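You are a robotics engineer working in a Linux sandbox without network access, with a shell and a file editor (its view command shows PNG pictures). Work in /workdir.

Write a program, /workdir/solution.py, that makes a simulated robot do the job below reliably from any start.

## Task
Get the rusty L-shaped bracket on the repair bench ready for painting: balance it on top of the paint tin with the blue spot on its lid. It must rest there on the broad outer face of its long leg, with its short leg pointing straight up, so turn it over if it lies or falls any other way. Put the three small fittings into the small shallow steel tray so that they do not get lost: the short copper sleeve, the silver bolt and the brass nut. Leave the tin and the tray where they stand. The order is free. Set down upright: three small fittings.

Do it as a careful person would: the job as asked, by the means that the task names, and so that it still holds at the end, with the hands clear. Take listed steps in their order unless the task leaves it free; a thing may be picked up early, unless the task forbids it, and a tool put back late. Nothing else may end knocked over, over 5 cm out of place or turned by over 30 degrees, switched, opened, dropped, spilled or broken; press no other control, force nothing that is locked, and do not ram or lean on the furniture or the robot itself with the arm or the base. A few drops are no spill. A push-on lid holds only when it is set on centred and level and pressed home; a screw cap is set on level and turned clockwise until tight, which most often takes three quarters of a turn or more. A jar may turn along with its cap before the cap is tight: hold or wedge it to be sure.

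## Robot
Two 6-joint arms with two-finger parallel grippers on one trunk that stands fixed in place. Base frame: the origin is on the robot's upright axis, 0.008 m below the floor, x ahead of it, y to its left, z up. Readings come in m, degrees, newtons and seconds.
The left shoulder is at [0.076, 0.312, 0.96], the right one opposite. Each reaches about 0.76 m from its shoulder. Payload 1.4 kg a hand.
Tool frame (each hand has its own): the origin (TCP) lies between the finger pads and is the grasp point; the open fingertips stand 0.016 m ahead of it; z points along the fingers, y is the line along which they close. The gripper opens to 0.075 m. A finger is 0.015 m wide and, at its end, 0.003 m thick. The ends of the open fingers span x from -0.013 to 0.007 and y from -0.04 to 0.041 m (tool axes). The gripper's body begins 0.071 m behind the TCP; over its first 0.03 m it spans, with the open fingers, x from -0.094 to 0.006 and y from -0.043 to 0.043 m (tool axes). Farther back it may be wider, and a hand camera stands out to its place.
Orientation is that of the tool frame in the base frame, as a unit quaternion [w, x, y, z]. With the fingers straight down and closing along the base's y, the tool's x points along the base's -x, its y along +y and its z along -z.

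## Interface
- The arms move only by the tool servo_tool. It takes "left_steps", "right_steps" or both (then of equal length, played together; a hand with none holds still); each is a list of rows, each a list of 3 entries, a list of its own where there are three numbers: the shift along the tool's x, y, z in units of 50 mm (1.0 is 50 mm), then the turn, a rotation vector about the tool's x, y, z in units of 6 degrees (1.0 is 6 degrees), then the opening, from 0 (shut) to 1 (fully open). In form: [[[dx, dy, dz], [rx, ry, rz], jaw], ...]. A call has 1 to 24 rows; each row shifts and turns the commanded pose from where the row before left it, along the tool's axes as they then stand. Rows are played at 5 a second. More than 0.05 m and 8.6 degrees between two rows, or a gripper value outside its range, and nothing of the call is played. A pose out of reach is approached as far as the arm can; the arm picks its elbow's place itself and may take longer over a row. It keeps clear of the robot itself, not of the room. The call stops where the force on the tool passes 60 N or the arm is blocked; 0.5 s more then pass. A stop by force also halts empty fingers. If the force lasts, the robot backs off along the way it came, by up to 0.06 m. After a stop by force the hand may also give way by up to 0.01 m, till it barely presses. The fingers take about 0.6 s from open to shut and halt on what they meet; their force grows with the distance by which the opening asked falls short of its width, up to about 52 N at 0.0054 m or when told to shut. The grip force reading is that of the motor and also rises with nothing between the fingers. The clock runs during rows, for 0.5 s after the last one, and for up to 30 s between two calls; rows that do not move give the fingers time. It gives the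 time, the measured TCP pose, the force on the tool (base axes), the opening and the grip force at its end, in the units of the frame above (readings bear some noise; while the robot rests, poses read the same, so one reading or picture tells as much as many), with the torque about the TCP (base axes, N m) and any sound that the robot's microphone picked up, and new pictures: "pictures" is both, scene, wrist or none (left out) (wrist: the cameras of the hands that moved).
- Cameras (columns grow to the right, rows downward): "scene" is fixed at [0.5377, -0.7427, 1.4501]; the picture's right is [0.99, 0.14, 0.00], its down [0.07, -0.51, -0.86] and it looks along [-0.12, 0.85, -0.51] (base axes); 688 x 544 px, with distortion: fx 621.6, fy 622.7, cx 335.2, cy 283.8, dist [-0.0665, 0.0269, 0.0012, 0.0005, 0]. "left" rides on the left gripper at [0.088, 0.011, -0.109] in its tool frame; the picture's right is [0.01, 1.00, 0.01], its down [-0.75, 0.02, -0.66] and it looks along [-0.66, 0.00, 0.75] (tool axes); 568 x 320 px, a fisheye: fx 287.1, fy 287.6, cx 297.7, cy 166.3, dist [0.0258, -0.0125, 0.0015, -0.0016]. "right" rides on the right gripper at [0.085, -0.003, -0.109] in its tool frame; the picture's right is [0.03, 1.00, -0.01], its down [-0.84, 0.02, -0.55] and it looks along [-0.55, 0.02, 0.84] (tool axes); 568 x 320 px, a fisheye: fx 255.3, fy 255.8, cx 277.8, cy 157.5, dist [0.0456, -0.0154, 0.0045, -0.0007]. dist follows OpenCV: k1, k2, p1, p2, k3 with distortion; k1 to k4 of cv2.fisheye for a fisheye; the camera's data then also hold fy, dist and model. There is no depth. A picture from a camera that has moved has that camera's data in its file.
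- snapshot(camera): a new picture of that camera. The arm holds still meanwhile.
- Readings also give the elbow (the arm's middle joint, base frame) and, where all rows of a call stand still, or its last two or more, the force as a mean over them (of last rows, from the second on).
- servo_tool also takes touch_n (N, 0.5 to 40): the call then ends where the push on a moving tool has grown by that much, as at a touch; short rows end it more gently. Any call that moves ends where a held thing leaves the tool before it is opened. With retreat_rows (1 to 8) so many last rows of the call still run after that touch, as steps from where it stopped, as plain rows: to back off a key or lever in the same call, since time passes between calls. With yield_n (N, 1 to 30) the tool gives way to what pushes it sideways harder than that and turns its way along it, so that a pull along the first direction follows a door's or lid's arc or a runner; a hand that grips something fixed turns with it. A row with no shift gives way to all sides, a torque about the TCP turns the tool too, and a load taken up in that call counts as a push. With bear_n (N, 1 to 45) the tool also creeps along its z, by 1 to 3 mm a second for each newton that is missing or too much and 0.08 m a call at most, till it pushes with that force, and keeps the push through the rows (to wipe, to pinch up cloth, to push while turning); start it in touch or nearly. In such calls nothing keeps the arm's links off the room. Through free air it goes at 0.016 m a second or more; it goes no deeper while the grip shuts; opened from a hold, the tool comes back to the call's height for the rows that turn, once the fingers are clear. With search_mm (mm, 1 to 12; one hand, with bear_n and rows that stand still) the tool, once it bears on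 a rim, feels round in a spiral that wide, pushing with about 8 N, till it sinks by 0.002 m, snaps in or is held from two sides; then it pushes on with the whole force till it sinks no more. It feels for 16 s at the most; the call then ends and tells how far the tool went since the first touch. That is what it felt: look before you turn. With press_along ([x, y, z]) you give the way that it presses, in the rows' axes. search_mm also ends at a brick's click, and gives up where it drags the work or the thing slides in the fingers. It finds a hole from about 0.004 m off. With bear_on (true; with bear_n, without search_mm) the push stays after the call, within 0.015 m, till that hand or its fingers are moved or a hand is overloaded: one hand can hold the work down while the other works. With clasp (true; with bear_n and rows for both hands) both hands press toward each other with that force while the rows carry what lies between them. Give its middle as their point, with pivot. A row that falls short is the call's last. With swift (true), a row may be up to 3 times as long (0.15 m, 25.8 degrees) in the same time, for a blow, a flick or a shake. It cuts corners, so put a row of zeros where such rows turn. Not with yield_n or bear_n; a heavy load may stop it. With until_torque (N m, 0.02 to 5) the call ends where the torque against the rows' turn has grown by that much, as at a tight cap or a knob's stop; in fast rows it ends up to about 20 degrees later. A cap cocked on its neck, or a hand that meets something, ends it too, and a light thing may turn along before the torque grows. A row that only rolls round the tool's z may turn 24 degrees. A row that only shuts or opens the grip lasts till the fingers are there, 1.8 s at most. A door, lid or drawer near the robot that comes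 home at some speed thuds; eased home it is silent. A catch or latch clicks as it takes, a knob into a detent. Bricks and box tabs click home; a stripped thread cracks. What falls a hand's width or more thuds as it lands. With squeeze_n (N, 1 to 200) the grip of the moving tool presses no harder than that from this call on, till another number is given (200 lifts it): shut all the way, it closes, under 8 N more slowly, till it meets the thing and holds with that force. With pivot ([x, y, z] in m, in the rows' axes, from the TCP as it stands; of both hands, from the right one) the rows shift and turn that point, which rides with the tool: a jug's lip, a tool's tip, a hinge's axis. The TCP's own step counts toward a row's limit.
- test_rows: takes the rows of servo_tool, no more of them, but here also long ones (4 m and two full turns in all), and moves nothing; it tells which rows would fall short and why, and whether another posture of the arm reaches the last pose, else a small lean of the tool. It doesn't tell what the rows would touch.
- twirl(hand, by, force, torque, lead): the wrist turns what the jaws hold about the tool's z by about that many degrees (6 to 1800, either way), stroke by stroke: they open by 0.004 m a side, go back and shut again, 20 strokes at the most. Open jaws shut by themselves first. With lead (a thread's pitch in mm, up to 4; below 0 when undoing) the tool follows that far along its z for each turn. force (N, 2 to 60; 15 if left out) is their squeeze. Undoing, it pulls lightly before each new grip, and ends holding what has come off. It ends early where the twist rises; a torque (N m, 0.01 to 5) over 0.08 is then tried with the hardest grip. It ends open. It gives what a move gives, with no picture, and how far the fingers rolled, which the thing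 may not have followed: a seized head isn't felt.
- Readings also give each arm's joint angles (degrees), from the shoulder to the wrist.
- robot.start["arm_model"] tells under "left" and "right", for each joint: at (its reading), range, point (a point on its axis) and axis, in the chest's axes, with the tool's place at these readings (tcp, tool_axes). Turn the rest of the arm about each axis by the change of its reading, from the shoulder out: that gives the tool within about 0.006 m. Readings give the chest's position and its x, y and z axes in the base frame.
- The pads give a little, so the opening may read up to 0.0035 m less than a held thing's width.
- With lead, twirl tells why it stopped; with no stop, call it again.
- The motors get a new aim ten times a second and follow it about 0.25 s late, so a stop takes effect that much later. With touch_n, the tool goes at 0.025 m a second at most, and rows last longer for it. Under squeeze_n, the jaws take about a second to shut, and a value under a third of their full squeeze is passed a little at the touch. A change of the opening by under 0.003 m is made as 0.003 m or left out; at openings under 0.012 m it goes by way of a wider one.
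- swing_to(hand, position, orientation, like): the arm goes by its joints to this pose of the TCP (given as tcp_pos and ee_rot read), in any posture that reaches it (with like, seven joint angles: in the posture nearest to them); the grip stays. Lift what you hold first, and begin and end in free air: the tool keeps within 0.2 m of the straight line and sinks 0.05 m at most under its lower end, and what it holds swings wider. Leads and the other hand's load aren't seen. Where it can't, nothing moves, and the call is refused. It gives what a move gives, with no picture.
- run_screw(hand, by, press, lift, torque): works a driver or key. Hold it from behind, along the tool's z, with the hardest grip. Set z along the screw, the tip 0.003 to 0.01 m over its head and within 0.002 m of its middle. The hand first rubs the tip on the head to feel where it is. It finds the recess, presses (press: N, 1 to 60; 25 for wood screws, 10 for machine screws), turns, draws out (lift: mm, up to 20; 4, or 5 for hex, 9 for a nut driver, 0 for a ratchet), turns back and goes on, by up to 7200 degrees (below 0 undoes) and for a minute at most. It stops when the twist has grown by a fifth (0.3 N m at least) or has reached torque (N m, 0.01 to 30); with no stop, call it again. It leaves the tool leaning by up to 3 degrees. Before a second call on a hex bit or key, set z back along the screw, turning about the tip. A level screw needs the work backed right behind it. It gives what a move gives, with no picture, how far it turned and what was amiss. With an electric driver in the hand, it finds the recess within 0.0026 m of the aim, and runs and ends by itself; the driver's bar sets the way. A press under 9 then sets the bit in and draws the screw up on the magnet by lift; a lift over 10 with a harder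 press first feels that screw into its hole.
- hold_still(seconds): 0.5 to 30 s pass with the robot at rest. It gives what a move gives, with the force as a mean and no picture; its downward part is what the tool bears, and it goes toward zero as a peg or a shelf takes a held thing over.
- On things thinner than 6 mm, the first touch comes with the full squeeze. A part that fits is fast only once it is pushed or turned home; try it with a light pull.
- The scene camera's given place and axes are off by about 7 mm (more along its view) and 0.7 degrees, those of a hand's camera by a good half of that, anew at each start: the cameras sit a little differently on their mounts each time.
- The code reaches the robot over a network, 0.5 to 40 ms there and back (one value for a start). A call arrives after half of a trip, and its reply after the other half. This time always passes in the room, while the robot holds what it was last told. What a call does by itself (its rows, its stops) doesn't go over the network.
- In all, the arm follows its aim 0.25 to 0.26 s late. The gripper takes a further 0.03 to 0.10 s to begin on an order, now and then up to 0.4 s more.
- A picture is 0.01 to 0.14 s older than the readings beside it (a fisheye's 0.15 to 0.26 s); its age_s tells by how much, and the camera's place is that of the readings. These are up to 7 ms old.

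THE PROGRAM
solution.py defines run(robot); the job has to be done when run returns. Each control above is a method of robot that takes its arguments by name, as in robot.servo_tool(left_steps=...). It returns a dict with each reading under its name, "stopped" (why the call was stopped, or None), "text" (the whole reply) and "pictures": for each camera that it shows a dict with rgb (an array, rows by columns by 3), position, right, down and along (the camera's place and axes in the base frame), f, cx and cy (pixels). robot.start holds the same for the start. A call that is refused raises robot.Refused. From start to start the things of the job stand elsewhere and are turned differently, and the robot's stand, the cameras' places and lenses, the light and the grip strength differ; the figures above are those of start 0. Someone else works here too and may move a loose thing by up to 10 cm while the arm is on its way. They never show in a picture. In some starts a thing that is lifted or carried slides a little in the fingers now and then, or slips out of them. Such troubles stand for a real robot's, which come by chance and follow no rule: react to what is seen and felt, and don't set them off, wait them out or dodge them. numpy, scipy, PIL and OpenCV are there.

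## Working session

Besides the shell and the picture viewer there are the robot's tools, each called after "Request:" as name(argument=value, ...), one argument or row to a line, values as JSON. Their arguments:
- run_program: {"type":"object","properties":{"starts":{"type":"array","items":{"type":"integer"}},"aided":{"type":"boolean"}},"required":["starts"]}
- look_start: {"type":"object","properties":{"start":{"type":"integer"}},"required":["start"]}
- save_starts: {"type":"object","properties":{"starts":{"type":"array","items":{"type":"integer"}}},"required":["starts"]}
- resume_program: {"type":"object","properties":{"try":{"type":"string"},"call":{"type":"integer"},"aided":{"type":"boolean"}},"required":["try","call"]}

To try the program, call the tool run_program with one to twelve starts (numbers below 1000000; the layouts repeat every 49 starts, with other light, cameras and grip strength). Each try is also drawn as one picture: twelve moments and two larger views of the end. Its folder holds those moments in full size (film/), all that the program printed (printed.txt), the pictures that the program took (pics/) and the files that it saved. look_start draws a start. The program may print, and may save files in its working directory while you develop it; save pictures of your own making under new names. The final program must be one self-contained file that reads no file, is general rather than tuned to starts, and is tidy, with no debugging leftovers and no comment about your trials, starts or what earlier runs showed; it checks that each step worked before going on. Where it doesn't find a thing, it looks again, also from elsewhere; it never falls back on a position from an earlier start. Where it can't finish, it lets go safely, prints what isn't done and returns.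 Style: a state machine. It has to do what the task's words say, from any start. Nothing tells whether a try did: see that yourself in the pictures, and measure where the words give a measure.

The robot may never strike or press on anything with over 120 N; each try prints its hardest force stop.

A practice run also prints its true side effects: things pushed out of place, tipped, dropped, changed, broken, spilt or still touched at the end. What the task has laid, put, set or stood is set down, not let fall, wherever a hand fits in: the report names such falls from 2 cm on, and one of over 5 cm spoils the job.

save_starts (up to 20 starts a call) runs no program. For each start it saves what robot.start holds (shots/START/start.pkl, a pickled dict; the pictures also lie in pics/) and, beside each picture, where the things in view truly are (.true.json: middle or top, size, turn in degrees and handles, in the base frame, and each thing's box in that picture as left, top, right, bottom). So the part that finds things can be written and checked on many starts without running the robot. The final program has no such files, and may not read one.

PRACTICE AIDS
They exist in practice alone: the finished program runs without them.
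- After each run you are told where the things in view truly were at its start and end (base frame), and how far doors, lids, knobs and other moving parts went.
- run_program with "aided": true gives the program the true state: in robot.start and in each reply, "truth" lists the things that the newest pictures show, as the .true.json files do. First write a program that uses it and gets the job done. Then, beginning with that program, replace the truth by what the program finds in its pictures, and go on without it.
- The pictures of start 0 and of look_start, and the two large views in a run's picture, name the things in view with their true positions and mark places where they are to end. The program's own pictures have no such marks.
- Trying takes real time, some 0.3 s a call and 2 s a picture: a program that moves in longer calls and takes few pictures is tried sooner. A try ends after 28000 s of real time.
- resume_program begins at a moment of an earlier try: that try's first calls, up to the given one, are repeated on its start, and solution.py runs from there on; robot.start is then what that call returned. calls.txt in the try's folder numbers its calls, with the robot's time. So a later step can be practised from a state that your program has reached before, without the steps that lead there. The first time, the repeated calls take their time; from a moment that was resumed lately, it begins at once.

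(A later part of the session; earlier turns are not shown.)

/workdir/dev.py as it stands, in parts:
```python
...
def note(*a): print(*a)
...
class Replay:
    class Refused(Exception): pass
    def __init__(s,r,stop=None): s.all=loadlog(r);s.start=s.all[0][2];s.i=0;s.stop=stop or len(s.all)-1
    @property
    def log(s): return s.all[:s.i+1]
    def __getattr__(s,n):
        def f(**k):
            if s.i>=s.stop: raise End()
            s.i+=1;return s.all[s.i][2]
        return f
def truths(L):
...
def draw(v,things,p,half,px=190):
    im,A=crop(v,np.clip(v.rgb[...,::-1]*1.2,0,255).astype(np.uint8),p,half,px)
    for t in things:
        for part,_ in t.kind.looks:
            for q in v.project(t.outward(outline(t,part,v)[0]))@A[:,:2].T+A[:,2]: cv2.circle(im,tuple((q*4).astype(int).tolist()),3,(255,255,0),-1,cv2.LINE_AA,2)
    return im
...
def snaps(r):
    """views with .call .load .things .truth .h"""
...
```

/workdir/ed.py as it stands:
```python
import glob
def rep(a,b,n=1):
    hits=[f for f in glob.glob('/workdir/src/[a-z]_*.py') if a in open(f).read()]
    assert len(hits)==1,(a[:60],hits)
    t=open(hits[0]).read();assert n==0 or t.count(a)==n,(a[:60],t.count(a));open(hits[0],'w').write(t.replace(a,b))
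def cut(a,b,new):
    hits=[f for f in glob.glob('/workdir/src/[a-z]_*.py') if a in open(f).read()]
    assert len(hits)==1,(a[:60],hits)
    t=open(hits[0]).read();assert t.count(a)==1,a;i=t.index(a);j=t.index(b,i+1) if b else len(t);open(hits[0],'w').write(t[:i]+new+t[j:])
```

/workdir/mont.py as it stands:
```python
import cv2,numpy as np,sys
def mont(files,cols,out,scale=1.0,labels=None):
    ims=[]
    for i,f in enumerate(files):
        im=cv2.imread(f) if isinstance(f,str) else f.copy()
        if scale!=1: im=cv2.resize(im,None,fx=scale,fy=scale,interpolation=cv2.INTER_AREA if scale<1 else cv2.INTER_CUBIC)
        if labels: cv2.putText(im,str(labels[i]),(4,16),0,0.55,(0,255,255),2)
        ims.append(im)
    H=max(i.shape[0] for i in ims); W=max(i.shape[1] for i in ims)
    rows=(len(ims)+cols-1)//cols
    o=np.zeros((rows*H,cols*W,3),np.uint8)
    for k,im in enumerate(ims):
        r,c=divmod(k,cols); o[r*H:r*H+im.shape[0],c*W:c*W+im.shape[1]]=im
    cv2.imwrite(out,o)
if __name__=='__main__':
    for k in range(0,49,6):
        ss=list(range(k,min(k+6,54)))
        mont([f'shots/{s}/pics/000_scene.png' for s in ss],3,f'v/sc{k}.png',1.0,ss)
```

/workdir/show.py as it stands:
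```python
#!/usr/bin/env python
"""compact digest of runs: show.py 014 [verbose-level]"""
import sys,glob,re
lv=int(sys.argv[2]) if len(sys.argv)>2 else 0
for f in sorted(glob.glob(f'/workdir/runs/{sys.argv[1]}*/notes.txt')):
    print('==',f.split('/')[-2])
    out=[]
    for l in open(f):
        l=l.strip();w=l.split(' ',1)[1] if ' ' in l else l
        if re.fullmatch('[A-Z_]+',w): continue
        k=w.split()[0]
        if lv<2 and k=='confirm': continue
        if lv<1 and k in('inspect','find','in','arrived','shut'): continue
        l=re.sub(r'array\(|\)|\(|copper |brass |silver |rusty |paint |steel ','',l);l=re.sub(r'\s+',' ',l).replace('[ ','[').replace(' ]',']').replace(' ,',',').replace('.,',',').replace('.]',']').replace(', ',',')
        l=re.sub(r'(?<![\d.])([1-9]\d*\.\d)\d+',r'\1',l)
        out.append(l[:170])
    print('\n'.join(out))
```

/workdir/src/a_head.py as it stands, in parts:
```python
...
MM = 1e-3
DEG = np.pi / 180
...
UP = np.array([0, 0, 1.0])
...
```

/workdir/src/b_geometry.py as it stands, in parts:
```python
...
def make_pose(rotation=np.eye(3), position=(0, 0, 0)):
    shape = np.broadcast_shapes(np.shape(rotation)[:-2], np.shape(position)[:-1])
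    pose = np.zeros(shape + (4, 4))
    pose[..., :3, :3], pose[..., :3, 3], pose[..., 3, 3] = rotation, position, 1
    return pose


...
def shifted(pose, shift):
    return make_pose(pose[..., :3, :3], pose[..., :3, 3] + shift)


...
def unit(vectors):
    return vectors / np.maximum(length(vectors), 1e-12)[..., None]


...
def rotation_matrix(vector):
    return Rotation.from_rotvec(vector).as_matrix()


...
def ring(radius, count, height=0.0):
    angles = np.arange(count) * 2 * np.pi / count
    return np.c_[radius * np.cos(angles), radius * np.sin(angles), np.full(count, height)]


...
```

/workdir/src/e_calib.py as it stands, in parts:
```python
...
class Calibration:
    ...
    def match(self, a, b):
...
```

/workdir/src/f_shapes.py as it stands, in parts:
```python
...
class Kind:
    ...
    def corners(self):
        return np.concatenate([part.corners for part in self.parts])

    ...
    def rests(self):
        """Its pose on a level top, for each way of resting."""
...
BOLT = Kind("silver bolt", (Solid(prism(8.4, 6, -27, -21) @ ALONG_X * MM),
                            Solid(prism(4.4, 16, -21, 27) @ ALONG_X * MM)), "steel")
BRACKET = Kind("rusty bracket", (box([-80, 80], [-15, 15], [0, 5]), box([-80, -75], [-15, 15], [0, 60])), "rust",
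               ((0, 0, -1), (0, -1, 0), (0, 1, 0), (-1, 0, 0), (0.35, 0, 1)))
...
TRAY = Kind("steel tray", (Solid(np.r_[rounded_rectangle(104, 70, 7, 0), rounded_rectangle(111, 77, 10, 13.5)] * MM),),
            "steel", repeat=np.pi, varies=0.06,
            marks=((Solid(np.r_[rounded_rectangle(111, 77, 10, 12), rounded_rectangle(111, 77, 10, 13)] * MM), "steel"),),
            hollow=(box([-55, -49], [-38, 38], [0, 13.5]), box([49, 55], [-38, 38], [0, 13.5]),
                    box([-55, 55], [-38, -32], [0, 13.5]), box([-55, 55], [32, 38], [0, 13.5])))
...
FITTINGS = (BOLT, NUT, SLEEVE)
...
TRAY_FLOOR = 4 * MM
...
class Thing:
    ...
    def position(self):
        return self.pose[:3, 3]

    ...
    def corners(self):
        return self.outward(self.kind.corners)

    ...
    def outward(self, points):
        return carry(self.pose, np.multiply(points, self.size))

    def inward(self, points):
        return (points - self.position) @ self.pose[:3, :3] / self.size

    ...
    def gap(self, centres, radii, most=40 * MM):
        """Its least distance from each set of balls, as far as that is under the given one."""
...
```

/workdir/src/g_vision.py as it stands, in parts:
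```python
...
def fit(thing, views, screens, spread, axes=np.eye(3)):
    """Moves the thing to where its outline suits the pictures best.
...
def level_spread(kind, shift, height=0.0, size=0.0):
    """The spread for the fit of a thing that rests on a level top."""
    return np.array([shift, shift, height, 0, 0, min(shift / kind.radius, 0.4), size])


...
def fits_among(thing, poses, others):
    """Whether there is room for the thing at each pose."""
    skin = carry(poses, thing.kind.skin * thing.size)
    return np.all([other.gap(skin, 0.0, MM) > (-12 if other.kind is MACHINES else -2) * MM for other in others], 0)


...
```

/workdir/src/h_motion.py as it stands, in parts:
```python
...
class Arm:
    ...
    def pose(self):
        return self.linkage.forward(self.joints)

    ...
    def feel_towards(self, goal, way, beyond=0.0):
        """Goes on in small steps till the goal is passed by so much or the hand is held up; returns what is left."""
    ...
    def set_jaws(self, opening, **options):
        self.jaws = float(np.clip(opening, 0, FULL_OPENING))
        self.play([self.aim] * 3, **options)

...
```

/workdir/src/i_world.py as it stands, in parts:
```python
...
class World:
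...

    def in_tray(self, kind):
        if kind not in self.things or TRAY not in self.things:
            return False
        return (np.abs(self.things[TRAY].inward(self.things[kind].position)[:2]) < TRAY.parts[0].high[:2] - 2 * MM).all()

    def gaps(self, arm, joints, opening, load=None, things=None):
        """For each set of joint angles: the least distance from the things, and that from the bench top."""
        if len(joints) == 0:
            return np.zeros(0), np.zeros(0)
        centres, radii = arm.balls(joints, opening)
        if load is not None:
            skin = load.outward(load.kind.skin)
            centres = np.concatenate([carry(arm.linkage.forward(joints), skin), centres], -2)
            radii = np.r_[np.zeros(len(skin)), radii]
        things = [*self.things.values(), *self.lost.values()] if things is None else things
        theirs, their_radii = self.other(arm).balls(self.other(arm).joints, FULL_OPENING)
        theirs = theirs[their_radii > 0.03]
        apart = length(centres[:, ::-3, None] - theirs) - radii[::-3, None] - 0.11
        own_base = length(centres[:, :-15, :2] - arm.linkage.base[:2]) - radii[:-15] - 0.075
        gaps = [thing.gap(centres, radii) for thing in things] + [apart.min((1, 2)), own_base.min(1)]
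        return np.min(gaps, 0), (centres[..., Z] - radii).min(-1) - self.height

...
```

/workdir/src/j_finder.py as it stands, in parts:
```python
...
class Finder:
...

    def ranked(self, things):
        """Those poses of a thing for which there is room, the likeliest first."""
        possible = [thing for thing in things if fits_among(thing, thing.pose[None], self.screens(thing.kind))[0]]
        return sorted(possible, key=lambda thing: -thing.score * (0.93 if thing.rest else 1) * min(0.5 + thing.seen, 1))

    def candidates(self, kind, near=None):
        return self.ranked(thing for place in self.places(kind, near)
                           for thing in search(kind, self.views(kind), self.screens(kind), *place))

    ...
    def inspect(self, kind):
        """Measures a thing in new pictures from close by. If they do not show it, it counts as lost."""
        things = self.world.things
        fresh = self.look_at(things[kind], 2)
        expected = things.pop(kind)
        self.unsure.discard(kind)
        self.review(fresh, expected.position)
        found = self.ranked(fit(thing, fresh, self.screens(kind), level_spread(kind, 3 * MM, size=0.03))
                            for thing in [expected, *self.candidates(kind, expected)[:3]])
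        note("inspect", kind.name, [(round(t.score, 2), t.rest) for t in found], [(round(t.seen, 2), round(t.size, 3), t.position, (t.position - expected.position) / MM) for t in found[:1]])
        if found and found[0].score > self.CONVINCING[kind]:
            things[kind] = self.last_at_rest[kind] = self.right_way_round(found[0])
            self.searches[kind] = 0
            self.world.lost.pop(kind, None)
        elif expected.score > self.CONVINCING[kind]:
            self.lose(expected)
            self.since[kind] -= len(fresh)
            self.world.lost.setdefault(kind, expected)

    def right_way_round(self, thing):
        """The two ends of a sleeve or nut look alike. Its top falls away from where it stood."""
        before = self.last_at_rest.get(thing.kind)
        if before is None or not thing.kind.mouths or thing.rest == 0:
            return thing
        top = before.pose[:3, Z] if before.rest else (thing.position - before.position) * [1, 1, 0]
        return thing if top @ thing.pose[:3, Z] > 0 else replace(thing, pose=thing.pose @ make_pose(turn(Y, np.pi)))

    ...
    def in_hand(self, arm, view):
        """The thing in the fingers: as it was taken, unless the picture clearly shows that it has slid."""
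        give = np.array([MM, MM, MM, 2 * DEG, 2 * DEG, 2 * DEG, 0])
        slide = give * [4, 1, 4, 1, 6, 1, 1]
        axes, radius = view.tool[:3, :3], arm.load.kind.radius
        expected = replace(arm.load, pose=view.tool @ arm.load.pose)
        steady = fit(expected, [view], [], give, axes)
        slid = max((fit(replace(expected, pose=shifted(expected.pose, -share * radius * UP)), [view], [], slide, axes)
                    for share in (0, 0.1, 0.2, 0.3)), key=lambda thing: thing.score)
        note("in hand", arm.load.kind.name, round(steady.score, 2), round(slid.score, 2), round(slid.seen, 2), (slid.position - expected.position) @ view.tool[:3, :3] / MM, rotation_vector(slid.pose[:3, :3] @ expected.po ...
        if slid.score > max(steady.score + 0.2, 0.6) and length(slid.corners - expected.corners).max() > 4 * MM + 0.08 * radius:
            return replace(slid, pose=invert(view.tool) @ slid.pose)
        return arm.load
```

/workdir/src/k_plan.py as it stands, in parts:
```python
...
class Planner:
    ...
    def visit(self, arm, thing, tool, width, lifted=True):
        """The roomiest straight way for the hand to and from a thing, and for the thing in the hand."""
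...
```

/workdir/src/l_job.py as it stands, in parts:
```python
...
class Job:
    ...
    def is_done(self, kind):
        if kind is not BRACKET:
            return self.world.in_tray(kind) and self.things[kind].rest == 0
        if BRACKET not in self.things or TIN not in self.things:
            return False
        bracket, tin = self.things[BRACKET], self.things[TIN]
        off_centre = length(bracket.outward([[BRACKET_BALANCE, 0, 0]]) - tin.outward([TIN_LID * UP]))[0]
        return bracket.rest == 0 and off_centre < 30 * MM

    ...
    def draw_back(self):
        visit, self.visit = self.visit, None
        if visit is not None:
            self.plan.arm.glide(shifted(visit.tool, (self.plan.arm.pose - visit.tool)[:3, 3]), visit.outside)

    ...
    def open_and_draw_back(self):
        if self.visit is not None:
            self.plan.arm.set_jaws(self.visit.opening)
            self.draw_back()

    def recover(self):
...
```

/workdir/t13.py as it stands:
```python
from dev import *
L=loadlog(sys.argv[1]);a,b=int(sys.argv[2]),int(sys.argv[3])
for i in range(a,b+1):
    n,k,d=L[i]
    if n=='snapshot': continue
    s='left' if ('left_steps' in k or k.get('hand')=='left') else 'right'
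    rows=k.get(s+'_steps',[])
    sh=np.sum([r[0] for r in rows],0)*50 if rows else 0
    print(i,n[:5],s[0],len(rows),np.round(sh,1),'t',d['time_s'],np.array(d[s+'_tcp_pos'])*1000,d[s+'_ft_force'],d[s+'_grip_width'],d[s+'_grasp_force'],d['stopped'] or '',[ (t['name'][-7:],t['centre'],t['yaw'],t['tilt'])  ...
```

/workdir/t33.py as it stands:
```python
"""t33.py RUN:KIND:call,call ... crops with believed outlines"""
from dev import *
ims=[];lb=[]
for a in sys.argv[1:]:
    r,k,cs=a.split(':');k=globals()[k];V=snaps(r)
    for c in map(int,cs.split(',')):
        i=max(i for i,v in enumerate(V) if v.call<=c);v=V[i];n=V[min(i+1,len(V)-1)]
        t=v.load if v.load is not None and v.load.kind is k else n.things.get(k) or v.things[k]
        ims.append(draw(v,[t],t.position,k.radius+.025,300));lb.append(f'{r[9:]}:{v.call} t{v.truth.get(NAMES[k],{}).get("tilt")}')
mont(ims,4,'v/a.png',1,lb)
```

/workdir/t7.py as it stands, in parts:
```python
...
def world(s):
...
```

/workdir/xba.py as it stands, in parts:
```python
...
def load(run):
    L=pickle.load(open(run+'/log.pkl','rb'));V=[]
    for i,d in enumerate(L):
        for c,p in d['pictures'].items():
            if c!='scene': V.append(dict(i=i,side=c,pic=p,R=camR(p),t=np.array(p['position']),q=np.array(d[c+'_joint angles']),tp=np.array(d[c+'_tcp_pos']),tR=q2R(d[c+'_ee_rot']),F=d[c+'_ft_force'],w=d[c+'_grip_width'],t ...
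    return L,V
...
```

```bash
cd /workdir; cat > te.py <<'E'
from ed import *
rep('''        possible = [thing for thing in things if fits_among(thing, thing.pose[None], self.screens(thing.kind))[0]]
        return sorted(possible, key=lambda thing: -thing.score * (0.93 if thing.rest else 1) * min(0.5 + thing.seen, 1))
''','''        def has_room(thing, share):
            return fits_among(replace(thing, size=share * thing.size), thing.pose[None], self.screens(thing.kind))[0]

        def merit(thing):
            return thing.score * (0.93 if thing.rest else 1) * min(0.5 + thing.seen, 1) * (1 if has_room(thing, 1) else 0.85)

        possible = [thing for thing in things if has_room(thing, 0.6 if thing.kind in FITTINGS else 1)]
        return sorted(possible, key=merit, reverse=True)
''')
rep('''        if found and found[0].score > self.CONVINCING[kind]:
            things[kind] = self.last_at_rest''','''        if found and kind in FITTINGS:
            found[0] = self.propped_up(found[0], fresh) or found[0]
        if found and found[0].score > self.CONVINCING[kind]:
            things[kind] = self.last_at_rest''')
rep('''    def right_way_round(self''','''    def propped_up(self, flat, views):
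        """The fitting's pose if the pictures clearly show it leaning on something, such as the tray's rim."""
        kind, screens = flat.kind, self.screens(flat.kind)
        leans = ring(15 * DEG, 2 if kind is BOLT else 5)[:, [Y, X, Z]]
        spread = level_spread(kind, 3 * MM, height=2 * MM) + np.r_[0, 0, 0, 0.4 * np.abs(leans).max(0), 0]
        guesses = shifted(flat.pose @ make_pose(rotation_matrix(leans)), 0.2 * kind.radius * UP)
        best = max((fit(replace(flat, pose=pose), views, screens, spread, flat.pose[:3, :3]) for pose in guesses),
                   key=lambda thing: thing.score)
        highest = best.corners[best.corners[:, Z] < best.position[Z] + 4 * MM]
        note("free", round(flat.score, 2), round(best.score, 2), round(best.tilt / DEG), round((best.foot - flat.foot) / MM, 1), round(min(o.gap(best.settled.outward(kind.skin)[None], 0.0)[0] for o in screens) / MM, 1))
        return None

    def right_way_round(self''')
rep('''    @property
    def settled(self):''','''    @property
    def tilt(self):
        """How far it leans from that way of resting."""
        return np.arccos(min(self.kind.rests[self.rest][Z, :3] @ self.pose[Z, :3], 1))

    @property
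    def settled(self):''')
E
python te.py; python t38.py bolt '02[1-4]*' 2>/dev/null > v/o1.txt & python t38.py nut,sleeve '02[24]*' 2>/dev/null > v/o2.txt; wait; cat v/o1.txt v/o2.txt | sed 's/np.float64//g'
```

```text
021 11 110 bolt 0.51 [-0.  1.  1.] dyaw -1 tilt 0 t4 [] ((0.51), (0.39), 14, (-0.5), (3.6)) 4.5s
021 14 113 bolt 0.63 [-1.  1.  1.] dyaw -0 tilt 0 t4 [] ((0.63), (0.59), 11, (1.7), (-0.2)) 4.1s
021 17 123 bolt 0.36 [-4.  4.  1.] dyaw -179 tilt nan t4 [] ((0.36), (0.28), 1, (5.6), (-1.7)) 3.5s
021 20 124 bolt 0.52 [-0.  1.  2.] dyaw 0 tilt 0 t4 [] ((0.52), (0.48), 9, (2.7), (1.7)) 3.0s
021 22 118 bolt 0.63 [-0. -1.  2.] dyaw -1 tilt 0 t4 [] ((0.63), (0.62), 7, (0.8), (1.2)) 4.2s
021 27 124 bolt 0.48 [-1.  0.  1.] dyaw 0 tilt 0 t4 [] ((0.48), (0.48), 11, (-5.7), (-2.1)) 3.6s
021 28 304 bolt 0.48 [-1. -0.  2.] dyaw -2 tilt 0 t4 [] ((0.48), (0.55), 5, (-0.1), (2.6)) 4.9s
021 36 378 bolt 0.48 [-1. -1.  2.] dyaw -3 tilt 0 t4 [] ((0.48), (0.47), 12, (0.2), (2.0)) 4.6s
021 45 113 bolt 0.52 [-2. -2.  1.] dyaw 2 tilt 0 t4 [] ((0.52), (0.48), 18, (0.3), (7.0)) 2.8s
022 10 115 bolt 0.44 [-1.  0.  1.] dyaw 1 tilt 0 t4 [] ((0.44), (0.41), 4, (5.0), (1.6)) 3.5s
022 11 113 bolt 0.52 [1. 2. 1.] dyaw 1 tilt 0 t4 [] ((0.52), (0.36), 19, (-1.4), (2.1)) 4.4s
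022 12 113 bolt 0.49 [0. 0. 1.] dyaw -0 tilt 0 t4 [] ((0.49), (0.49), 13, (0.6), (2.7)) 4.6s
022 13 117 bolt 0.38 [-1.  1.  1.] dyaw 3 tilt 0 t4 [] ((0.38), (0.34), 14, (0.6), (-0.6)) 4.3s
022 14 211 bolt 0.51 [0. 0. 1.] dyaw 2 tilt 0 t4 [] ((0.51), (0.42), 9, (4.0), (1.0)) 4.5s
022 15 312 bolt 0.53 [-1. -0.  1.] dyaw 1 tilt 0 t4 [] ((0.53), (0.53), 10, (-0.3), (1.0)) 3.6s
022 18 138 bolt 0.53 [0. 1. 2.] dyaw 2 tilt 0 t4 [] ((0.53), (0.52), 15, (-4.1), (1.3)) 3.5s
022  4 117 bolt 0.59 [-1. -1.  2.] dyaw 3 tilt 0 t4 [] ((0.59), (0.6), 2, (1.3), (4.4)) 4.2s
024 14 212 bolt 0.42 [0. 1. 1.] dyaw 4 tilt 0 t4 [] ((0.42), (0.44), 8, (-1.0), (-1.6)) 4.3s
024 14 288 bolt 0.44 [-5.  8.  1.] dyaw 0 tilt 0 t4 [] ((0.44), (0.48), 3, (7.3), (1.8)) 4.3s
024 23 116 bolt 0.50 [1. 0. 1.] dyaw -5 tilt 0 t4 [] ((0.5), (0.51), 4, (5.5), (8.6)) 3.8s
024 24 123 bolt 0.55 [-0.  1.  1.] dyaw -2 tilt 0 t4 [] ((0.55), (0.61), 3, (-0.1), (3.1)) 4.7s
024 25 118 bolt 0.57 [-3.  2.  1.] dyaw -2 tilt nan t4 [] ((0.57), (0.5), 4, (-0.8), (2.0)) 3.6s
024 26 118 bolt 0.55 [-1.  1.  1.] dyaw -0 tilt 0 t4 [] ((0.55), (0.44), 12, (-10.5), (2.3)) 4.3s
024 29 126 bolt 0.50 [-1.  0.  1.] dyaw -2 tilt 0 t4 [] ((0.5), (0.53), 7, (-0.4), (-0.8)) 2.9s
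024 30 111 bolt 0.51 [0. 0. 1.] dyaw -1 tilt 0 t4 [] ((0.51), (0.55), 12, (3.0), (6.2)) 3.2s
024 40 243 bolt 0.49 [ 2. -3. -3.] dyaw -11 tilt 0 t14 [] ((0.49), (0.45), 16, (-6.4), (-2.7)) 4.4s
024 40 344 bolt 0.38 [ 2.  1. -7.] dyaw -4 tilt 0 t14 [] ((0.38), (0.52), 17, (1.7), (-0.7)) 4.3s
022 10 152  nut 0.83 [0. 0. 0.] dyaw 0 tilt 0 t0 [] ((0.83), (0.83), 2, (0.1), (11.6)) 3.2s
022 10 196 eeve 0.74 [ 0. -0. -1.] dyaw 0 tilt 0 t0 [] ((0.74), (0.75), 2, (-0.5), (10.7)) 4.2s
022 11 153  nut 0.76 [-0. -0. -0.] dyaw 0 tilt 0 t0 [] ((0.76), (0.73), 6, (-1.2), (9.6)) 3.0s
022 11 199  nut 0.75 [-1.  0. -0.] dyaw 0 tilt 0 t0 [] ((0.75), (0.74), 3, (-0.7), (9.4)) 3.1s
022 11 295 eeve 0.73 [-0.  0. -1.] dyaw 0 tilt 0 t0 [] ((0.73), (0.74), 2, (-0.7), (13.8)) 4.2s
022 12 161  nut 0.71 [0. 1. 1.] dyaw 0 tilt 0 t0 [] ((0.71), (0.71), 4, (-0.7), (10.1)) 2.7s
022 12 229 eeve 0.67 [-0.  1. -1.] dyaw 0 tilt 0 t0 [] ((0.67), (0.67), 1, (-0.0), (1.9)) 4.2s
022 13 156  nut 0.75 [-1. -0. -0.] dyaw 0 tilt 0 t0 [] ((0.75), (0.73), 4, (-0.6), (9.3)) 3.7s
022 13 216 eeve 0.46 [ 0. -1.  0.] dyaw 0 tilt 0 t0 [] ((0.46), (0.48), 6, (-0.3), (3.4)) 3.5s
022 14 116  nut 0.58 [ 1.  1. -0.] dyaw 0 tilt 0 t0 [] ((0.58), (0.63), 7, (0.3), (4.0)) 2.7s
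022 15 111  nut 0.68 [ 1. -0.  1.] dyaw 0 tilt 0 t0 [] ((0.68), (0.66), 10, (-1.1), (6.4)) 2.6s
022 15 158 eeve 0.51 [-0. -1.  0.] dyaw 0 tilt 0 t0 ['brass nut'] ((0.51), (0.53), 2, (-0.5), (7.0)) 4.1s
022 15 162  nut 0.66 [0. 0. 1.] dyaw 0 tilt 0 t0 [] ((0.66), (0.68), 4, (-0.3), (11.7)) 2.8s
022 18 179  nut 0.76 [0. 1. 1.] dyaw 0 tilt 0 t0 [] ((0.76), (0.74), 7, (-1.9), (10.1)) 2.9s
022 18 239 eeve 0.70 [-1. -0.  1.] dyaw 0 tilt 0 t0 [] ((0.7), (0.71), 2, (-0.3), (9.5)) 4.2s
022  4 163  nut 0.80 [ 0. -1.  1.] dyaw 0 tilt 0 t0 [] ((0.8), (0.79), 3, (-0.4), (8.6)) 3.8s
022  4 264  nut 0.71 [ 1. -1.  1.] dyaw 0 tilt 0 t0 [] ((0.71), (0.72), 13, (-2.8), (6.7)) 2.9s
022  4 333 eeve 0.66 [-0. -0.  1.] dyaw 0 tilt 0 t0 [] ((0.66), (0.67), 1, (0.2), (10.4)) 3.8s
024 14 119  nut 0.68 [-0.  1.  0.] dyaw 0 tilt 0 t0 [] ((0.68), (0.68), 8, (-0.3), (1.9)) 2.5s
024 14 328 eeve 0.62 [ 0. -0.  0.] dyaw 0 tilt 0 t0 [] ((0.62), (0.64), 1, (0.4), (7.6)) 3.9s
024 23 153  nut 0.68 [ 1. -1. -0.] dyaw 0 tilt 0 t0 [] ((0.68), (0.66), 7, (-1.2), (3.5)) 3.7s
024 23 194 eeve 0.68 [ 0.  0. -1.] dyaw 0 tilt 0 t0 [] ((0.68), (0.68), 4, (-1.0), (6.3)) 3.8s
024 24 165  nut 0.78 [ 1. -0.  1.] dyaw 0 tilt 0 t0 [] ((0.78), (0.73), 12, (-2.7), (5.3)) 3.2s
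024 24 206 eeve 0.57 [ 1. -1. -1.] dyaw 0 tilt 0 t0 [] ((0.57), (0.58), 1, (-0.4), (6.7)) 4.0s
024 24 267 eeve 0.60 [ 1. -1. -1.] dyaw 0 tilt 0 t0 [] ((0.6), (0.6), 1, (-0.1), (6.9)) 3.9s
024 25 158  nut 0.63 [-1.  1. -0.] dyaw 0 tilt nan t0 [] ((0.63), (0.64), 11, (-2.3), (5.9)) 2.9s
024 25 202 eeve 0.54 [ 0.  0. -1.] dyaw 0 tilt 0 t0 [] ((0.54), (0.56), 1, (0.8), (9.1)) 4.4s
024 26 160  nut 0.71 [-1. -0. -0.] dyaw 0 tilt 0 t0 [] ((0.71), (0.68), 7, (-1.0), (3.6)) 3.0s
024 26 201 eeve 0.61 [ 0. -1.  0.] dyaw 0 tilt 0 t0 [] ((0.61), (0.61), 0, (-0.2), (8.1)) 4.3s
024 29 165  nut 0.69 [-1. -0. -0.] dyaw 0 tilt 0 t0 [] ((0.69), (0.69), 2, (-1.2), (8.2)) 2.9s
024 29 206 eeve 0.56 [ 0. -0. -1.] dyaw 0 tilt 0 t0 [] ((0.56), (0.57), 3, (-0.6), (9.6)) 4.1s
024 30 162  nut 0.72 [-0.  1. -0.] dyaw 0 tilt 0 t0 [] ((0.72), (0.72), 4, (-1.3), (9.8)) 2.8s
024 30 204 eeve 0.59 [-0. -0. -0.] dyaw 0 tilt 0 t0 [] ((0.59), (0.54), 12, (-1.6), (7.4)) 3.6s
024 40 111  nut 0.70 [-0.  0.  1.] dyaw 0 tilt 0 t0 [] ((0.7), (0.68), 7, (-0.2), (4.1)) 2.6s
024 40 431 eeve 0.55 [-1.  0.  0.] dyaw 0 tilt 0 t0 [] ((0.55), (0.56), 1, (0.0), (6.8)) 3.9s
```

```bash
cd /workdir; cat > te.py <<'E'
from ed import *
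cut('''    def propped_up(self''','''    def right_way_round(self''','''    def propped_up(self, flat, views):
        """The fitting's pose if the pictures show it leaning on something, such as the tray's rim."""
        kind, screens = flat.kind, self.screens(flat.kind)
        leans = np.outer([-19, -11, 11, 19], [0, DEG, 0]) if kind is BOLT else ring(22 * DEG, 6)
        out = []
        for lean in leans:
            tilted = replace(flat, pose=flat.pose @ make_pose(rotation_matrix(lean)))
            tilted = replace(tilted, pose=shifted(tilted.pose, (flat.foot - tilted.foot) * UP))
            for shift in (5 * MM, 2 * MM):
                tilted = fit(tilted, views, screens, level_spread(kind, shift))
            out.append((round(tilted.score - flat.score, 2), round(min(o.gap(tilted.settled.outward(kind.skin)[None], 0.0)[0] for o in screens) / MM), round(min(o.gap(tilted.outward(kind.skin)[None], 0.0)[0] for o in screens) / MM)))
        note("free", [o for o in out if o[0] > -0.03], round(((np.abs(self.world.things[TRAY].inward(flat.corners))[:, :2] - [0.049, 0.032]).max()) / MM))
        return None

''')
E
python te.py; python t38.py bolt '02[1-4]*' 2>/dev/null > v/o1.txt & python t38.py nut,sleeve '02[24]*' 2>/dev/null > v/o2.txt; wait; cat v/o1.txt | sed 's/np.float64//g';  grep -v '(\[\]' v/o2.txt | sed 's/np.float64//g'
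```

```text
021 11 110 bolt 0.51 [-0.  1.  1.] dyaw -1 tilt 0 t4 [] ([], -4) 5.3s
021 14 113 bolt 0.63 [-1.  1.  1.] dyaw -0 tilt 0 t4 [] ([], -3) 4.9s
021 17 123 bolt 0.36 [-4.  4.  1.] dyaw -179 tilt nan t4 [] ([], -2) 4.2s
021 20 124 bolt 0.52 [-0.  1.  2.] dyaw 0 tilt 0 t4 [] ([], 1) 3.7s
021 22 118 bolt 0.63 [-0. -1.  2.] dyaw -1 tilt 0 t4 [] ([], -2) 5.0s
021 27 124 bolt 0.48 [-1.  0.  1.] dyaw 0 tilt 0 t4 [] ([], 3) 4.3s
021 28 304 bolt 0.48 [-1. -0.  2.] dyaw -2 tilt 0 t4 [] ([], -3) 5.5s
021 36 378 bolt 0.48 [-1. -1.  2.] dyaw -3 tilt 0 t4 [] ([((0.01), 3, 3)], -7) 5.2s
021 45 113 bolt 0.52 [-2. -2.  1.] dyaw 2 tilt 0 t4 [] ([], -3) 3.6s
022 10 115 bolt 0.44 [-1.  0.  1.] dyaw 1 tilt 0 t4 [] ([], 1) 4.3s
022 11 113 bolt 0.52 [1. 2. 1.] dyaw 1 tilt 0 t4 [] ([], 1) 5.0s
022 12 113 bolt 0.49 [0. 0. 1.] dyaw -0 tilt 0 t4 [] ([((-0.02), 2, 3)], -2) 5.1s
022 13 117 bolt 0.38 [-1.  1.  1.] dyaw 3 tilt 0 t4 [] ([], 1) 5.1s
022 14 211 bolt 0.51 [0. 0. 1.] dyaw 2 tilt 0 t4 [] ([], -1) 5.4s
022 15 312 bolt 0.53 [-1. -0.  1.] dyaw 1 tilt 0 t4 [] ([((0.01), 1, 1)], -8) 4.3s
022 18 138 bolt 0.53 [0. 1. 2.] dyaw 2 tilt 0 t4 [] ([((-0.01), 2, 3)], -4) 4.3s
022  4 117 bolt 0.59 [-1. -1.  2.] dyaw 3 tilt 0 t4 [] ([], -4) 5.1s
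024 14 212 bolt 0.42 [0. 1. 1.] dyaw 4 tilt 0 t4 [] ([], 1) 5.3s
024 14 288 bolt 0.44 [-5.  8.  1.] dyaw 0 tilt 0 t4 [] ([((-0.02), -3, -3)], -2) 5.0s
024 23 116 bolt 0.50 [1. 0. 1.] dyaw -5 tilt 0 t4 [] ([((-0.02), 8, 8)], -4) 4.5s
024 24 123 bolt 0.55 [-0.  1.  1.] dyaw -2 tilt 0 t4 [] ([], -3) 5.5s
024 25 118 bolt 0.57 [-3.  2.  1.] dyaw -2 tilt nan t4 [] ([], -3) 4.3s
024 26 118 bolt 0.55 [-1.  1.  1.] dyaw -0 tilt 0 t4 [] ([], -3) 5.2s
024 29 126 bolt 0.50 [-1.  0.  1.] dyaw -2 tilt 0 t4 [] ([], 1) 3.6s
024 30 111 bolt 0.51 [0. 0. 1.] dyaw -1 tilt 0 t4 [] ([((0.02), 7, 7), ((-0.02), 4, 5)], -6) 4.0s
024 40 243 bolt 0.49 [ 2. -3. -3.] dyaw -11 tilt 0 t14 [] ([((0.07), 0, 0), ((-0.0), -3, 4)], 8) 5.1s
024 40 344 bolt 0.38 [ 2.  1. -7.] dyaw -4 tilt 0 t14 [] ([((0.05), -3, -3), ((0.11), -1, 0)], 8) 4.9s
```

```bash
cd /workdir; cat > te.py <<'E'
from ed import *
cut('''    def propped_up(self''','''    def right_way_round(self''','''    def flat_or_propped(self, flat, views):
        """A fitting in the tray may lean on the rim or on another fitting; returns the pose that the pictures favour."""
        kind, floor = flat.kind, self.world.things[TRAY].position[Z] + TRAY_FLOOR
        best, needed = flat, flat.score + (0.06 if self.world.within_tray(flat.corners) else -0.03)
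        for lean in np.outer([-19, -11, 11, 19], [0, DEG, 0]) if kind is BOLT else ring(22 * DEG, 6):
            thing = replace(flat, pose=flat.pose @ make_pose(rotation_matrix(lean)))
            thing = replace(thing, pose=shifted(thing.pose, (floor - thing.foot) * UP))
            for shift in (5 * MM, 2 * MM):
                thing = fit(thing, views, self.screens(kind), level_spread(kind, shift))
            if thing.score > needed:
                best, needed = thing, thing.score
        return best

''')
rep('''        if found and kind in FITTINGS:
            found[0] = self.propped_up(found[0], fresh) or found[0]
''','''        if found and kind in FITTINGS and self.world.within_tray(found[0].position):
            found[0] = self.flat_or_propped(found[0], fresh)
''')
cut('''    def in_tray(self, kind):''','''    def gaps(self''','''    def within_tray(self, points):
        tray = self.things.get(TRAY)
        return tray is not None and (np.abs(tray.inward(points)[..., :2]) < TRAY.parts[0].high[:2] - 2 * MM).all()

    def in_tray(self, kind):
        return kind in self.things and self.within_tray(self.things[kind].position)

''')
cut('''    def ranked(self, things):''','''    def candidates(self''','''    def merit(self, thing):
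        """How likely a pose is, by the pictures and by the room that there is for it."""
        def has_room(share):
            return fits_among(replace(thing, size=share * thing.size), thing.pose[None], self.screens(thing.kind))[0]

        room = 1.0 if has_room(1) else 0.85 * (thing.kind in FITTINGS and has_room(0.6))
        if thing.kind in FITTINGS and self.world.within_tray(thing.position):
            room *= thing.foot > self.world.things[TRAY].position[Z] + TRAY_FLOOR / 2
        return room * thing.score * (0.93 if thing.rest else 1) * min(0.5 + thing.seen, 1)

    def ranked(self, things):
        return sorted((thing for thing in things if self.merit(thing) > 0), key=self.merit, reverse=True)

''')
rep('''                            for thing in [expected, *self.candidates(kind, expected)[:3]])''','''                            for thing in [expected.settled, *self.candidates(kind, expected)[:3]])''')
rep('''            return self.world.in_tray(kind) and self.things[kind].rest == 0
''','''            thing = self.things.get(kind)
            return thing is not None and self.world.within_tray(thing.corners) and thing.rest == 0 and thing.tilt < 5 * DEG
''')
rep('''        if slid.score > max(steady.score + 0.2, 0.6) and''','''        if arm.load.kind in FITTINGS:
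            # So small a thing shows neither a turn nor a shift along the line of sight. It can only have sunk.
            sight = unit(expected.position - view.eye)
            across = UP - sight[Z] * sight
            rise = (slid.position - expected.position) @ across / (across @ across + 0.1)
            slid = replace(slid, pose=shifted(expected.pose, min(rise, 0) * UP))
        if slid.score > max(steady.score + 0.2, 0.6) and''')
rep('''        if self.visit is not None:
            self.plan.arm.set_jaws(self.visit.opening)
            self.draw_back()
''','''        if self.visit is None:
            return
        arm = self.plan.arm
        sinking = abs(self.visit.tool[Z, Y]) * (self.visit.opening - arm.opening) / 2
        if sinking > MM:
            # Of jaws that open on a slant, the lower one would scrape along the ground.
            arm.set_jaws(arm.opening + 6 * MM)
            arm.feel_towards(shifted(arm.pose, (sinking + MM) * UP), UP)
        arm.set_jaws(self.visit.opening)
        self.draw_back()
''')
E
python te.py; python t38.py bolt '02[1-4]*' 2>/dev/null | awk '{print}' | grep -E "^021 17|^021 27|^024 14|^024 40|LOST"; python t33.py 021_start17:BOLT:120,123 024_start14:BOLT:285,288; python show.py 024_start30 1 | tail -22
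```

```text
021 17 123 bolt 0.36 [-4.  4.  1.] dyaw -179 tilt nan t4 [] 4.0s
021 27 124 bolt 0.48 [-1.  0.  1.] dyaw 0 tilt 0 t4 [] 4.1s
024 14 212 bolt 0.42 [0. 1. 1.] dyaw 4 tilt 0 t4 [] 4.9s
024 14 288 bolt 0.44 [-5.  8.  1.] dyaw 0 tilt 0 t4 [] 4.5s
024 40 243 bolt 0.56 [ 1.  0. -0.] dyaw -1 tilt 11 t14 [] 4.9s
024 40 344 bolt 0.46 [-1.  2. -1.] dyaw 3 tilt 11 t14 [] 4.9s
[154] down -0.6 [-1.0 0.889 0.579] [8.8,-2.2,2.5]
[162] inspect nut [0.72,0,0.72,0,0.72,0,0.69,0] [1.0,1.0,[0.594,0.036,0.898],[0.633,0.281,-0.265]]
[162] plan sleeve 0 tray left 2.5 w 22 [[-22,2,127,6,-1,-1],48,0.0,[-32,43,69,24,-7,-7],38,0.0]
[175] arrived -0.3 [0.091 0.167 0.293] [0.505 -1.0 0.177]
[176] shut 0.0218 0.0221 32.6
[178] in hand sleeve 0.83 0.83 0.39 [2.2 0.379 -2.5] [1.0 1.2 2.4]
[183] in hand sleeve 0.81 0.81 0.36 [-1.1 -0.514 2.2] [-0.265 0.468 1.0]
[197] down 0.2 [-0.838 0.899 -0.229] [-0.4,0.4,1.3]
[204] inspect sleeve [0.58,0,0.58,0,0.57,0,0.32,1] [1.0,0.974,[0.572,0.004,0.905],[2.6,-1.5,0.565]]
[204] plan bracket 0 tin right 5.4 w 29 [[-7,27,97,6,15,12],55,0.0,[7,36,55,37,-0,-0],55,0.0]
[218] arrived -0.2 [-0.184 0.027 0.143] [-0.14 -0.567 0.225]
[220] shut 0.0 0.0294 6.4
[220] TROUBLE the fingers did not meet the bracket as they should
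[227] inspect bracket [0.75,0,0.54,0,0.53,0,0.41,0] [1.0,0.98,[0.554,-0.376,0.889],[29.7,-13.1,0]]
[227] plan bracket 0 tin right 0.7 w 5 [[-17,29,82,61,-39,-79],31,0.0,[13,29,58,53,-6,-8],31,0.0]
[239] arrived -1.1 [0.567 -0.303 1.1] [0.338 -0.243 -0.374]
[241] shut 0.0048 0.0049 51.1
[243] in hand bracket 0.89 0.9 0.76 [-0.007 -0.054 -1.3] [-0.906 4.8 -0.211]
[246] in hand bracket 0.9 0.92 0.79 [2.2 -0.049 3.3] [-0.519 4.3 0.058]
[263] down 4.9 [-0.543 -0.366 -4.8] [6.9,0.6,6.3]
[271] inspect bracket [0.54,0,0.54,0,0.46,2,0.45,1] [0.85,0.98,[0.596,-0.24,1.0],[5.5,1.5,0]]
[277] cpu 172
```

View /workdir/v/a.png

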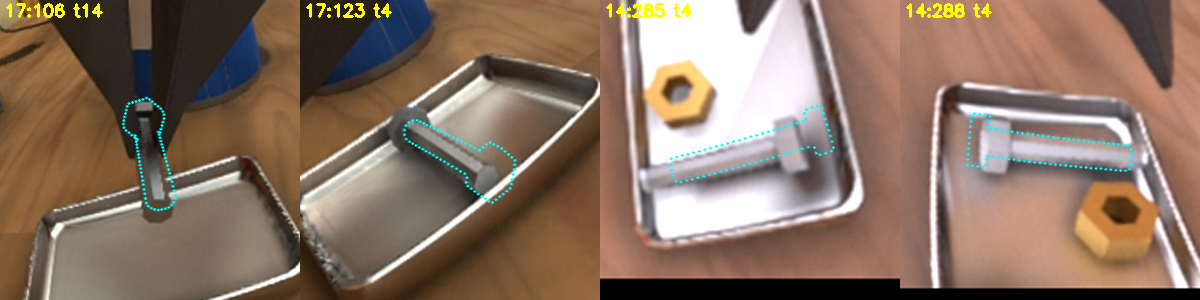

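```bash
cd /workdir; grep "inspect silver" runs/021_start17/notes.txt | cut -c1-200; python t13.py 024_start30 206 227 bracket | cut -c1-230; grep -E "^\[(20[4-9]|21[0-9])\] confirm" runs/024_start30/notes.txt; python - <<'E'
from dev import *
V=snaps('024_start30');ims=[];lb=[]
for v in V:
    if 205<v.call<235:
        t=v.things[BRACKET];ims.append(draw(v,[t],t.outward([[-.04,0,.02]])[0],.09,380));lb.append(str(v.call))
mont(ims,4,'v/a.png',1,lb)
E
```

```text
[82] inspect silver bolt [(0.52, 0), (0.52, 0), (0.52, 0), (0.42, 0)] [(1.0, 0.998, array([0.568, 0.16 , 0.911]), array([-0.364,  0.446, -0.   ]))]
[123] inspect silver bolt [(0.36, 0), (0.34, 0), (0.32, 0), (0.27, 0)] [(0.84, 0.98, array([0.499, 0.011, 0.915]), array([-7.438,  0.909,  0.011]))]
206 servo l 15 [ 205.3  123.2 -155.2] t 475.2 [ 299.5  464.7 1113.5] [-0.9, 1.1, -0.5] 0.0377 0.0   
207 servo r 3 [0. 0. 0.] t 476.5 [ 295.8 -458.5 1109.9] [1.8, 0.1, 1.0] 0.0553 0.0   
208 servo r 12 [-61.3 207.7 242.9] t 479.5 [ 577.9 -389.8  976.3] [-6.1, 1.2, -1.0] 0.0553 0.0   
209 servo r 1 [-0.9 -0.3  1.2] t 480.3 [ 579.1 -391.2  976.6] [-5.4, 0.5, -2.3] 0.0553 0.1   
210 servo r 2 [0. 0. 0.] t 481.2 [ 579.  -391.1  976.6] [-5.3, 1.4, -0.4] 0.0553 0.1  [('bracket', [0.558, -0.378, 0.921], -25.0, 0)] 
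211 servo r 5 [ 8.2 -1.   8.8] t 483.2 [ 582.2 -392.   968.6] [-4.0, 0.4, 0.3] 0.0553 0.0   
212 servo r 5 [ 8.9 -1.5  8.1] t 484.8 [ 583.8 -393.1  958.8] [0.2, 1.3, 2.7] 0.0553 0.2   
213 servo r 4 [ 8.3 -1.2  7.7] t 486.1 [ 584.3 -393.   946.9] [-0.2, 0.6, 1.5] 0.0553 0.1   
214 servo r 3 [ 4.1 -1.1  5.1] t 487.3 [ 586.1 -394.8  940. ] [1.6, 0.9, 2.0] 0.0553 0.0   
215 servo r 2 [ 2.8 -0.4  2.5] t 488.2 [ 585.5 -395.4  937.1] [-0.6, 0.3, 2.4] 0.0553 0.1   
216 servo r 1 [1.6 0.3 2.1] t 489.0 [ 586.3 -395.4  933.6] [-2.5, 0.7, 2.6] 0.0553 0.0   
217 servo r 1 [1.2 0.1 1.6] t 489.7 [ 587.1 -395.6  932.1] [-2.0, 0.8, 2.0] 0.0553 0.0   
218 servo r 1 [ 1.  -0.   0.9] t 490.5 [ 587.4 -395.6  930.6] [-0.8, -0.1, 2.4] 0.0553 0.1   
219 servo r 3 [0. 0. 0.] t 494.0 [ 587.1 -395.7  928.9] [-2.0, -0.3, 0.7] 0.0 6.6   
220 servo r 3 [0. 0. 0.] t 495.2 [ 587.1 -395.7  928.9] [-2.6, 0.4, 1.0] 0.0 6.4   
221 servo r 3 [0. 0. 0.] t 496.7 [ 587.1 -395.6  928.9] [-1.4, 0.6, 0.5] 0.0553 0.0   
222 servo r 7 [-33.5   4.6 -37.9] t 498.7 [ 578.7 -392.8  962.2] [-1.1, -0.2, -4.0] 0.0553 0.2   
223 servo r 16 [-25.2  22.2 -56.3] t 502.7 [ 556.1 -389.7 1023.3] [-2.3, 0.8, -3.6] 0.0553 0.0   
224 servo r 2 [0. 0. 0.] t 503.6 [ 555.  -389.7 1023.5] [-1.2, 1.0, -2.5] 0.0553 0.1  [('bracket', [0.558, -0.378, 0.921], -25.0, 0)] 
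225 servo r 16 [ 26.  -63.2  15.1] t 508.0 [ 518.5 -382.5  977. ] [5.1, -0.4, 1.0] 0.0553 0.1   
226 servo r 16 [-11.3 -42.8  15.6] t 511.8 [ 542.8 -411.8  982.8] [4.3, -1.0, 0.8] 0.0553 0.0   
227 servo r 2 [0. 0. 0.] t 512.7 [ 542.8 -411.8  982.8] [3.7, -1.9, 0.8] 0.0553 0.2  [('bracket', [0.558, -0.378, 0.921], -25.0, 0)] 
[204] confirm steel tray 0.84 0.82 0.69 [0.625 0.139 0.   ]
[204] confirm brass nut 0.61 0.72 0.87 [ 0.719 -0.436  0.   ]
[204] confirm silver bolt 0.48 0.52 1.0 [-0.109 -0.983  0.   ]
[210] confirm rusty bracket 0.27 0.48 0.36 [-1.533  3.159  0.   ]
```

View /workdir/v/a.png

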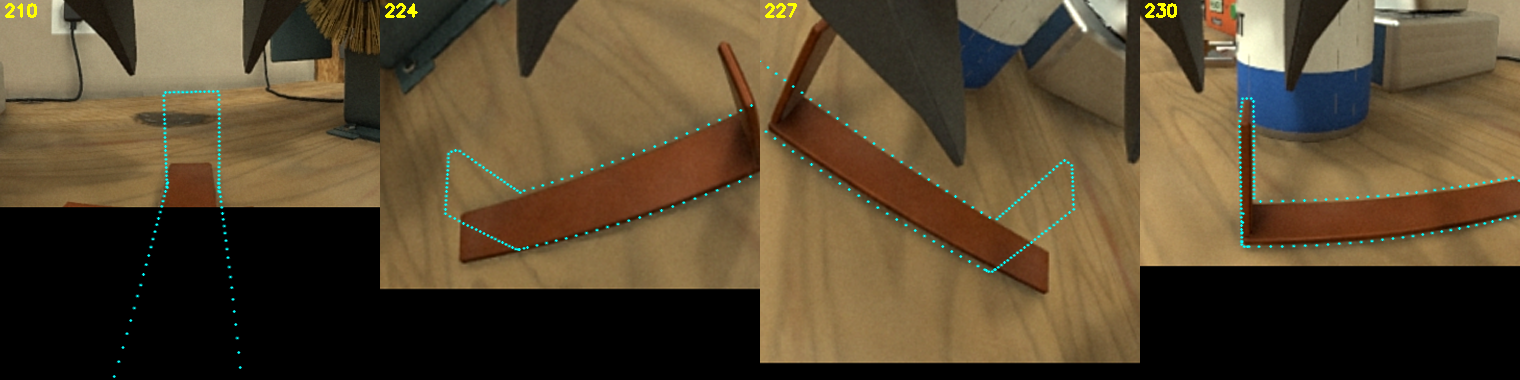

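```bash
cd /workdir; grep -E "(find|inspect|confirm) rusty" runs/024_start30/notes.txt | cut -c1-220; echo; for f in runs/02[0-4]*/notes.txt; do echo -n "$(echo $f | cut -c6-17) "; grep -E "(find|inspect) rusty" $f | sed -E 's/array\([^)]*\)//g; s/rusty bracket//; s/\] \[\(([0-9.]+),.*/ s\1/; s/[(), ]+/ /g; s/\[//g' | awk '{printf "%s %s/%s %s | ", substr($2,1,1),$3,$5,($2=="inspect"?$NF:"")}'; echo; done;  python - <<'E'
from dev import *
import re
V=snaps('024_start30');ims=[];lb=[]
c=[int(re.match(r'\[(\d+)',l)[1]) for l in open('runs/024_start30/notes.txt') if 'inspect rusty' in l][0]
i=[v.call for v in V].index(c)
for v in V[i-1:i+1]:
    t=V[i+1].things[BRACKET];ims.append(draw(v,[t],t.outward([[0,0,.02]])[0],.14,500));lb.append(str(v.call))
mont(ims,4,'v/a.png',1,lb)
E
```

```text
[44] find rusty bracket [(0.4, 3, array([ 0.483, -0.346,  0.966])), (0.36, 0, array([ 0.558, -0.368,  0.886])), (0.22, 0, array([ 0.411, -0.333,  0.886]))]
[57] inspect rusty bracket [(0.48, 0), (0.39, 0), (0.37, 3), (0.36, 3)] [(1.0, 0.98, array([ 0.525, -0.366,  0.888]), array([ 40.755, -19.939, -80.   ]))]
[210] confirm rusty bracket 0.27 0.48 0.36 [-1.533  3.159  0.   ]
[227] inspect rusty bracket [(0.75, 0), (0.54, 0), (0.53, 0), (0.41, 0)] [(1.0, 0.98, array([ 0.554, -0.376,  0.889]), array([ 29.794, -13.141,   0.   ]))]
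[230] confirm rusty bracket 0.7 0.75 1.0 [-0.43   0.163  0.   ]
[271] inspect rusty bracket [(0.54, 0), (0.54, 0), (0.46, 2), (0.45, 1)] [(0.85, 0.98, array([ 0.596, -0.24 ,  1.011]), array([5.535, 1.589, 0.   ]))]
[273] confirm rusty bracket 0.74 0.54 0.82 [ 0.918 -1.907  0.   ]

020_start14/ f 0.83/0.55  | i 0.7/0.7 s1.0 | i 0.51/0.51 s1.0 | 
020_start15/ f 0.86/0.62  | i 0.79/0.79 s0.99 | i 0.64/s0.93 s0.93 | 
020_start19/ f 0.89/0.58  | i 0.79/0.79 s0.88 | i 0.66/s1.0 s1.0 | 
020_start28/ f 0.89/0.69  | i 0.77/0.77 s0.91 | i 0.6/0.59 s1.0 | 
020_start35/ f 0.84/0.68  | i 0.82/0.8 s1.0 | f 0.87/0.7  | i 0.56/0.56 s1.0 | i 0.61/0.61 s1.0 | 
020_start40/ f 0.85/0.49  | i 0.86/0.86 s1.0 | i 0.69/0.16 s1.0 | 
021_start11/ f 0.82/0.56  | i 0.62/0.62 s1.0 | i 0.6/0.55 s0.2 | 
021_start14/ f 0.81/0.55  | i 0.66/0.66 s1.0 | i 0.55/0.51 s1.0 | 
021_start15/ f 0.38/0.36  | i 0.16/0.13 s0.57 | f 0.29/0.22  | f 0.29/0.22  | f 0.29/0.22  | f 0.29/0.22  | 
021_start17/ f 0.81/0.61  | i 0.59/0.59 s1.0 | i 0.55/0.55 s0.93 | 
021_start20/ f 0.88/0.65  | i 0.72/0.72 s1.0 | i 0.58/0.58 s1.0 | 
021_start22/ f 0.81/0.64  | i 0.73/0.73 s1.0 | i 0.66/0.39 s1.0 | 
021_start27/ f 0.85/0.58  | i 0.6/0.6 s1.0 | i 0.49/0.49 s1.0 | f 0.57/0.42  | i 0.63/0.63 s1.0 | 
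021_start28/ f 0.84/0.72  | i 0.64/0.64 s0.93 | i 0.69/0.69 s1.0 | 
021_start36/ f 0.88/0.7  | i 0.65/0.65 s1.0 | i 0.76/0.76 s1.0 | i 0.68/0.53 s0.8 | 
021_start45/ f 0.85/0.66  | i 0.6/0.6 s1.0 | i 0.59/0.59 s1.0 | i 0.52/0.52 s1.0 | 
022_start10/ f 0.86/0.61  | i 0.8/0.8 s1.0 | i 0.61/0.61 s1.0 | 
022_start11/ f 0.83/0.61  | i 0.63/0.63 s1.0 | i 0.49/0.49 s1.0 | 
022_start12/ f 0.85/0.57  | i 0.86/0.86 s1.0 | i 0.6/0.45 s1.0 | 
022_start13/ f 0.87/0.62  | i 0.85/0.85 s1.0 | i 0.57/0.56 s1.0 | 
022_start14/ f 0.83/0.56  | i 0.72/0.72 s1.0 | i 0.5/0.5 s1.0 | 
022_start15/ f 0.82/0.6  | i 0.79/0.79 s0.99 | i 0.53/0.53 s0.94 | 
022_start18/ f 0.84/0.63  | i 0.83/0.83 s1.0 | i 0.59/0.46 s1.0 | 
022_start4/n f 0.9/0.67  | i 0.86/0.86 s1.0 | i 0.61/0.51 s0.51 | 
023_start14/ 
024_start14/ f 0.83/0.58  | i 0.74/0.74 s1.0 | i 0.55/0.55 s0.75 | 
024_start23/ f 0.89/0.62  | i 0.65/0.65 s1.0 | i 0.56/0.77 s0.51 | 
024_start24/ f 0.87/0.7  | i 0.77/0.77 s1.0 | i 0.65/0.65 s1.0 | 
024_start25/ f 0.87/0.66  | i 0.8/0.8 s1.0 | i 0.57/0.57 s1.0 | 
024_start26/ f 0.88/0.68  | i 0.66/0.66 s1.0 | i 0.65/0.37 s1.0 | 
024_start29/ f 0.76/0.64  | i 0.75/0.75 s0.8 | i 0.68/0.68 s0.99 | 
024_start30/ f 0.4/0.36  | i 0.48/0.39 s1.0 | i 0.75/0.54 s1.0 | i 0.54/0.54 s0.85 | 
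024_start40/ f 0.86/0.5  | i 0.7/0.7 s1.0 | i 0.57/s1.0 s1.0 | 
```

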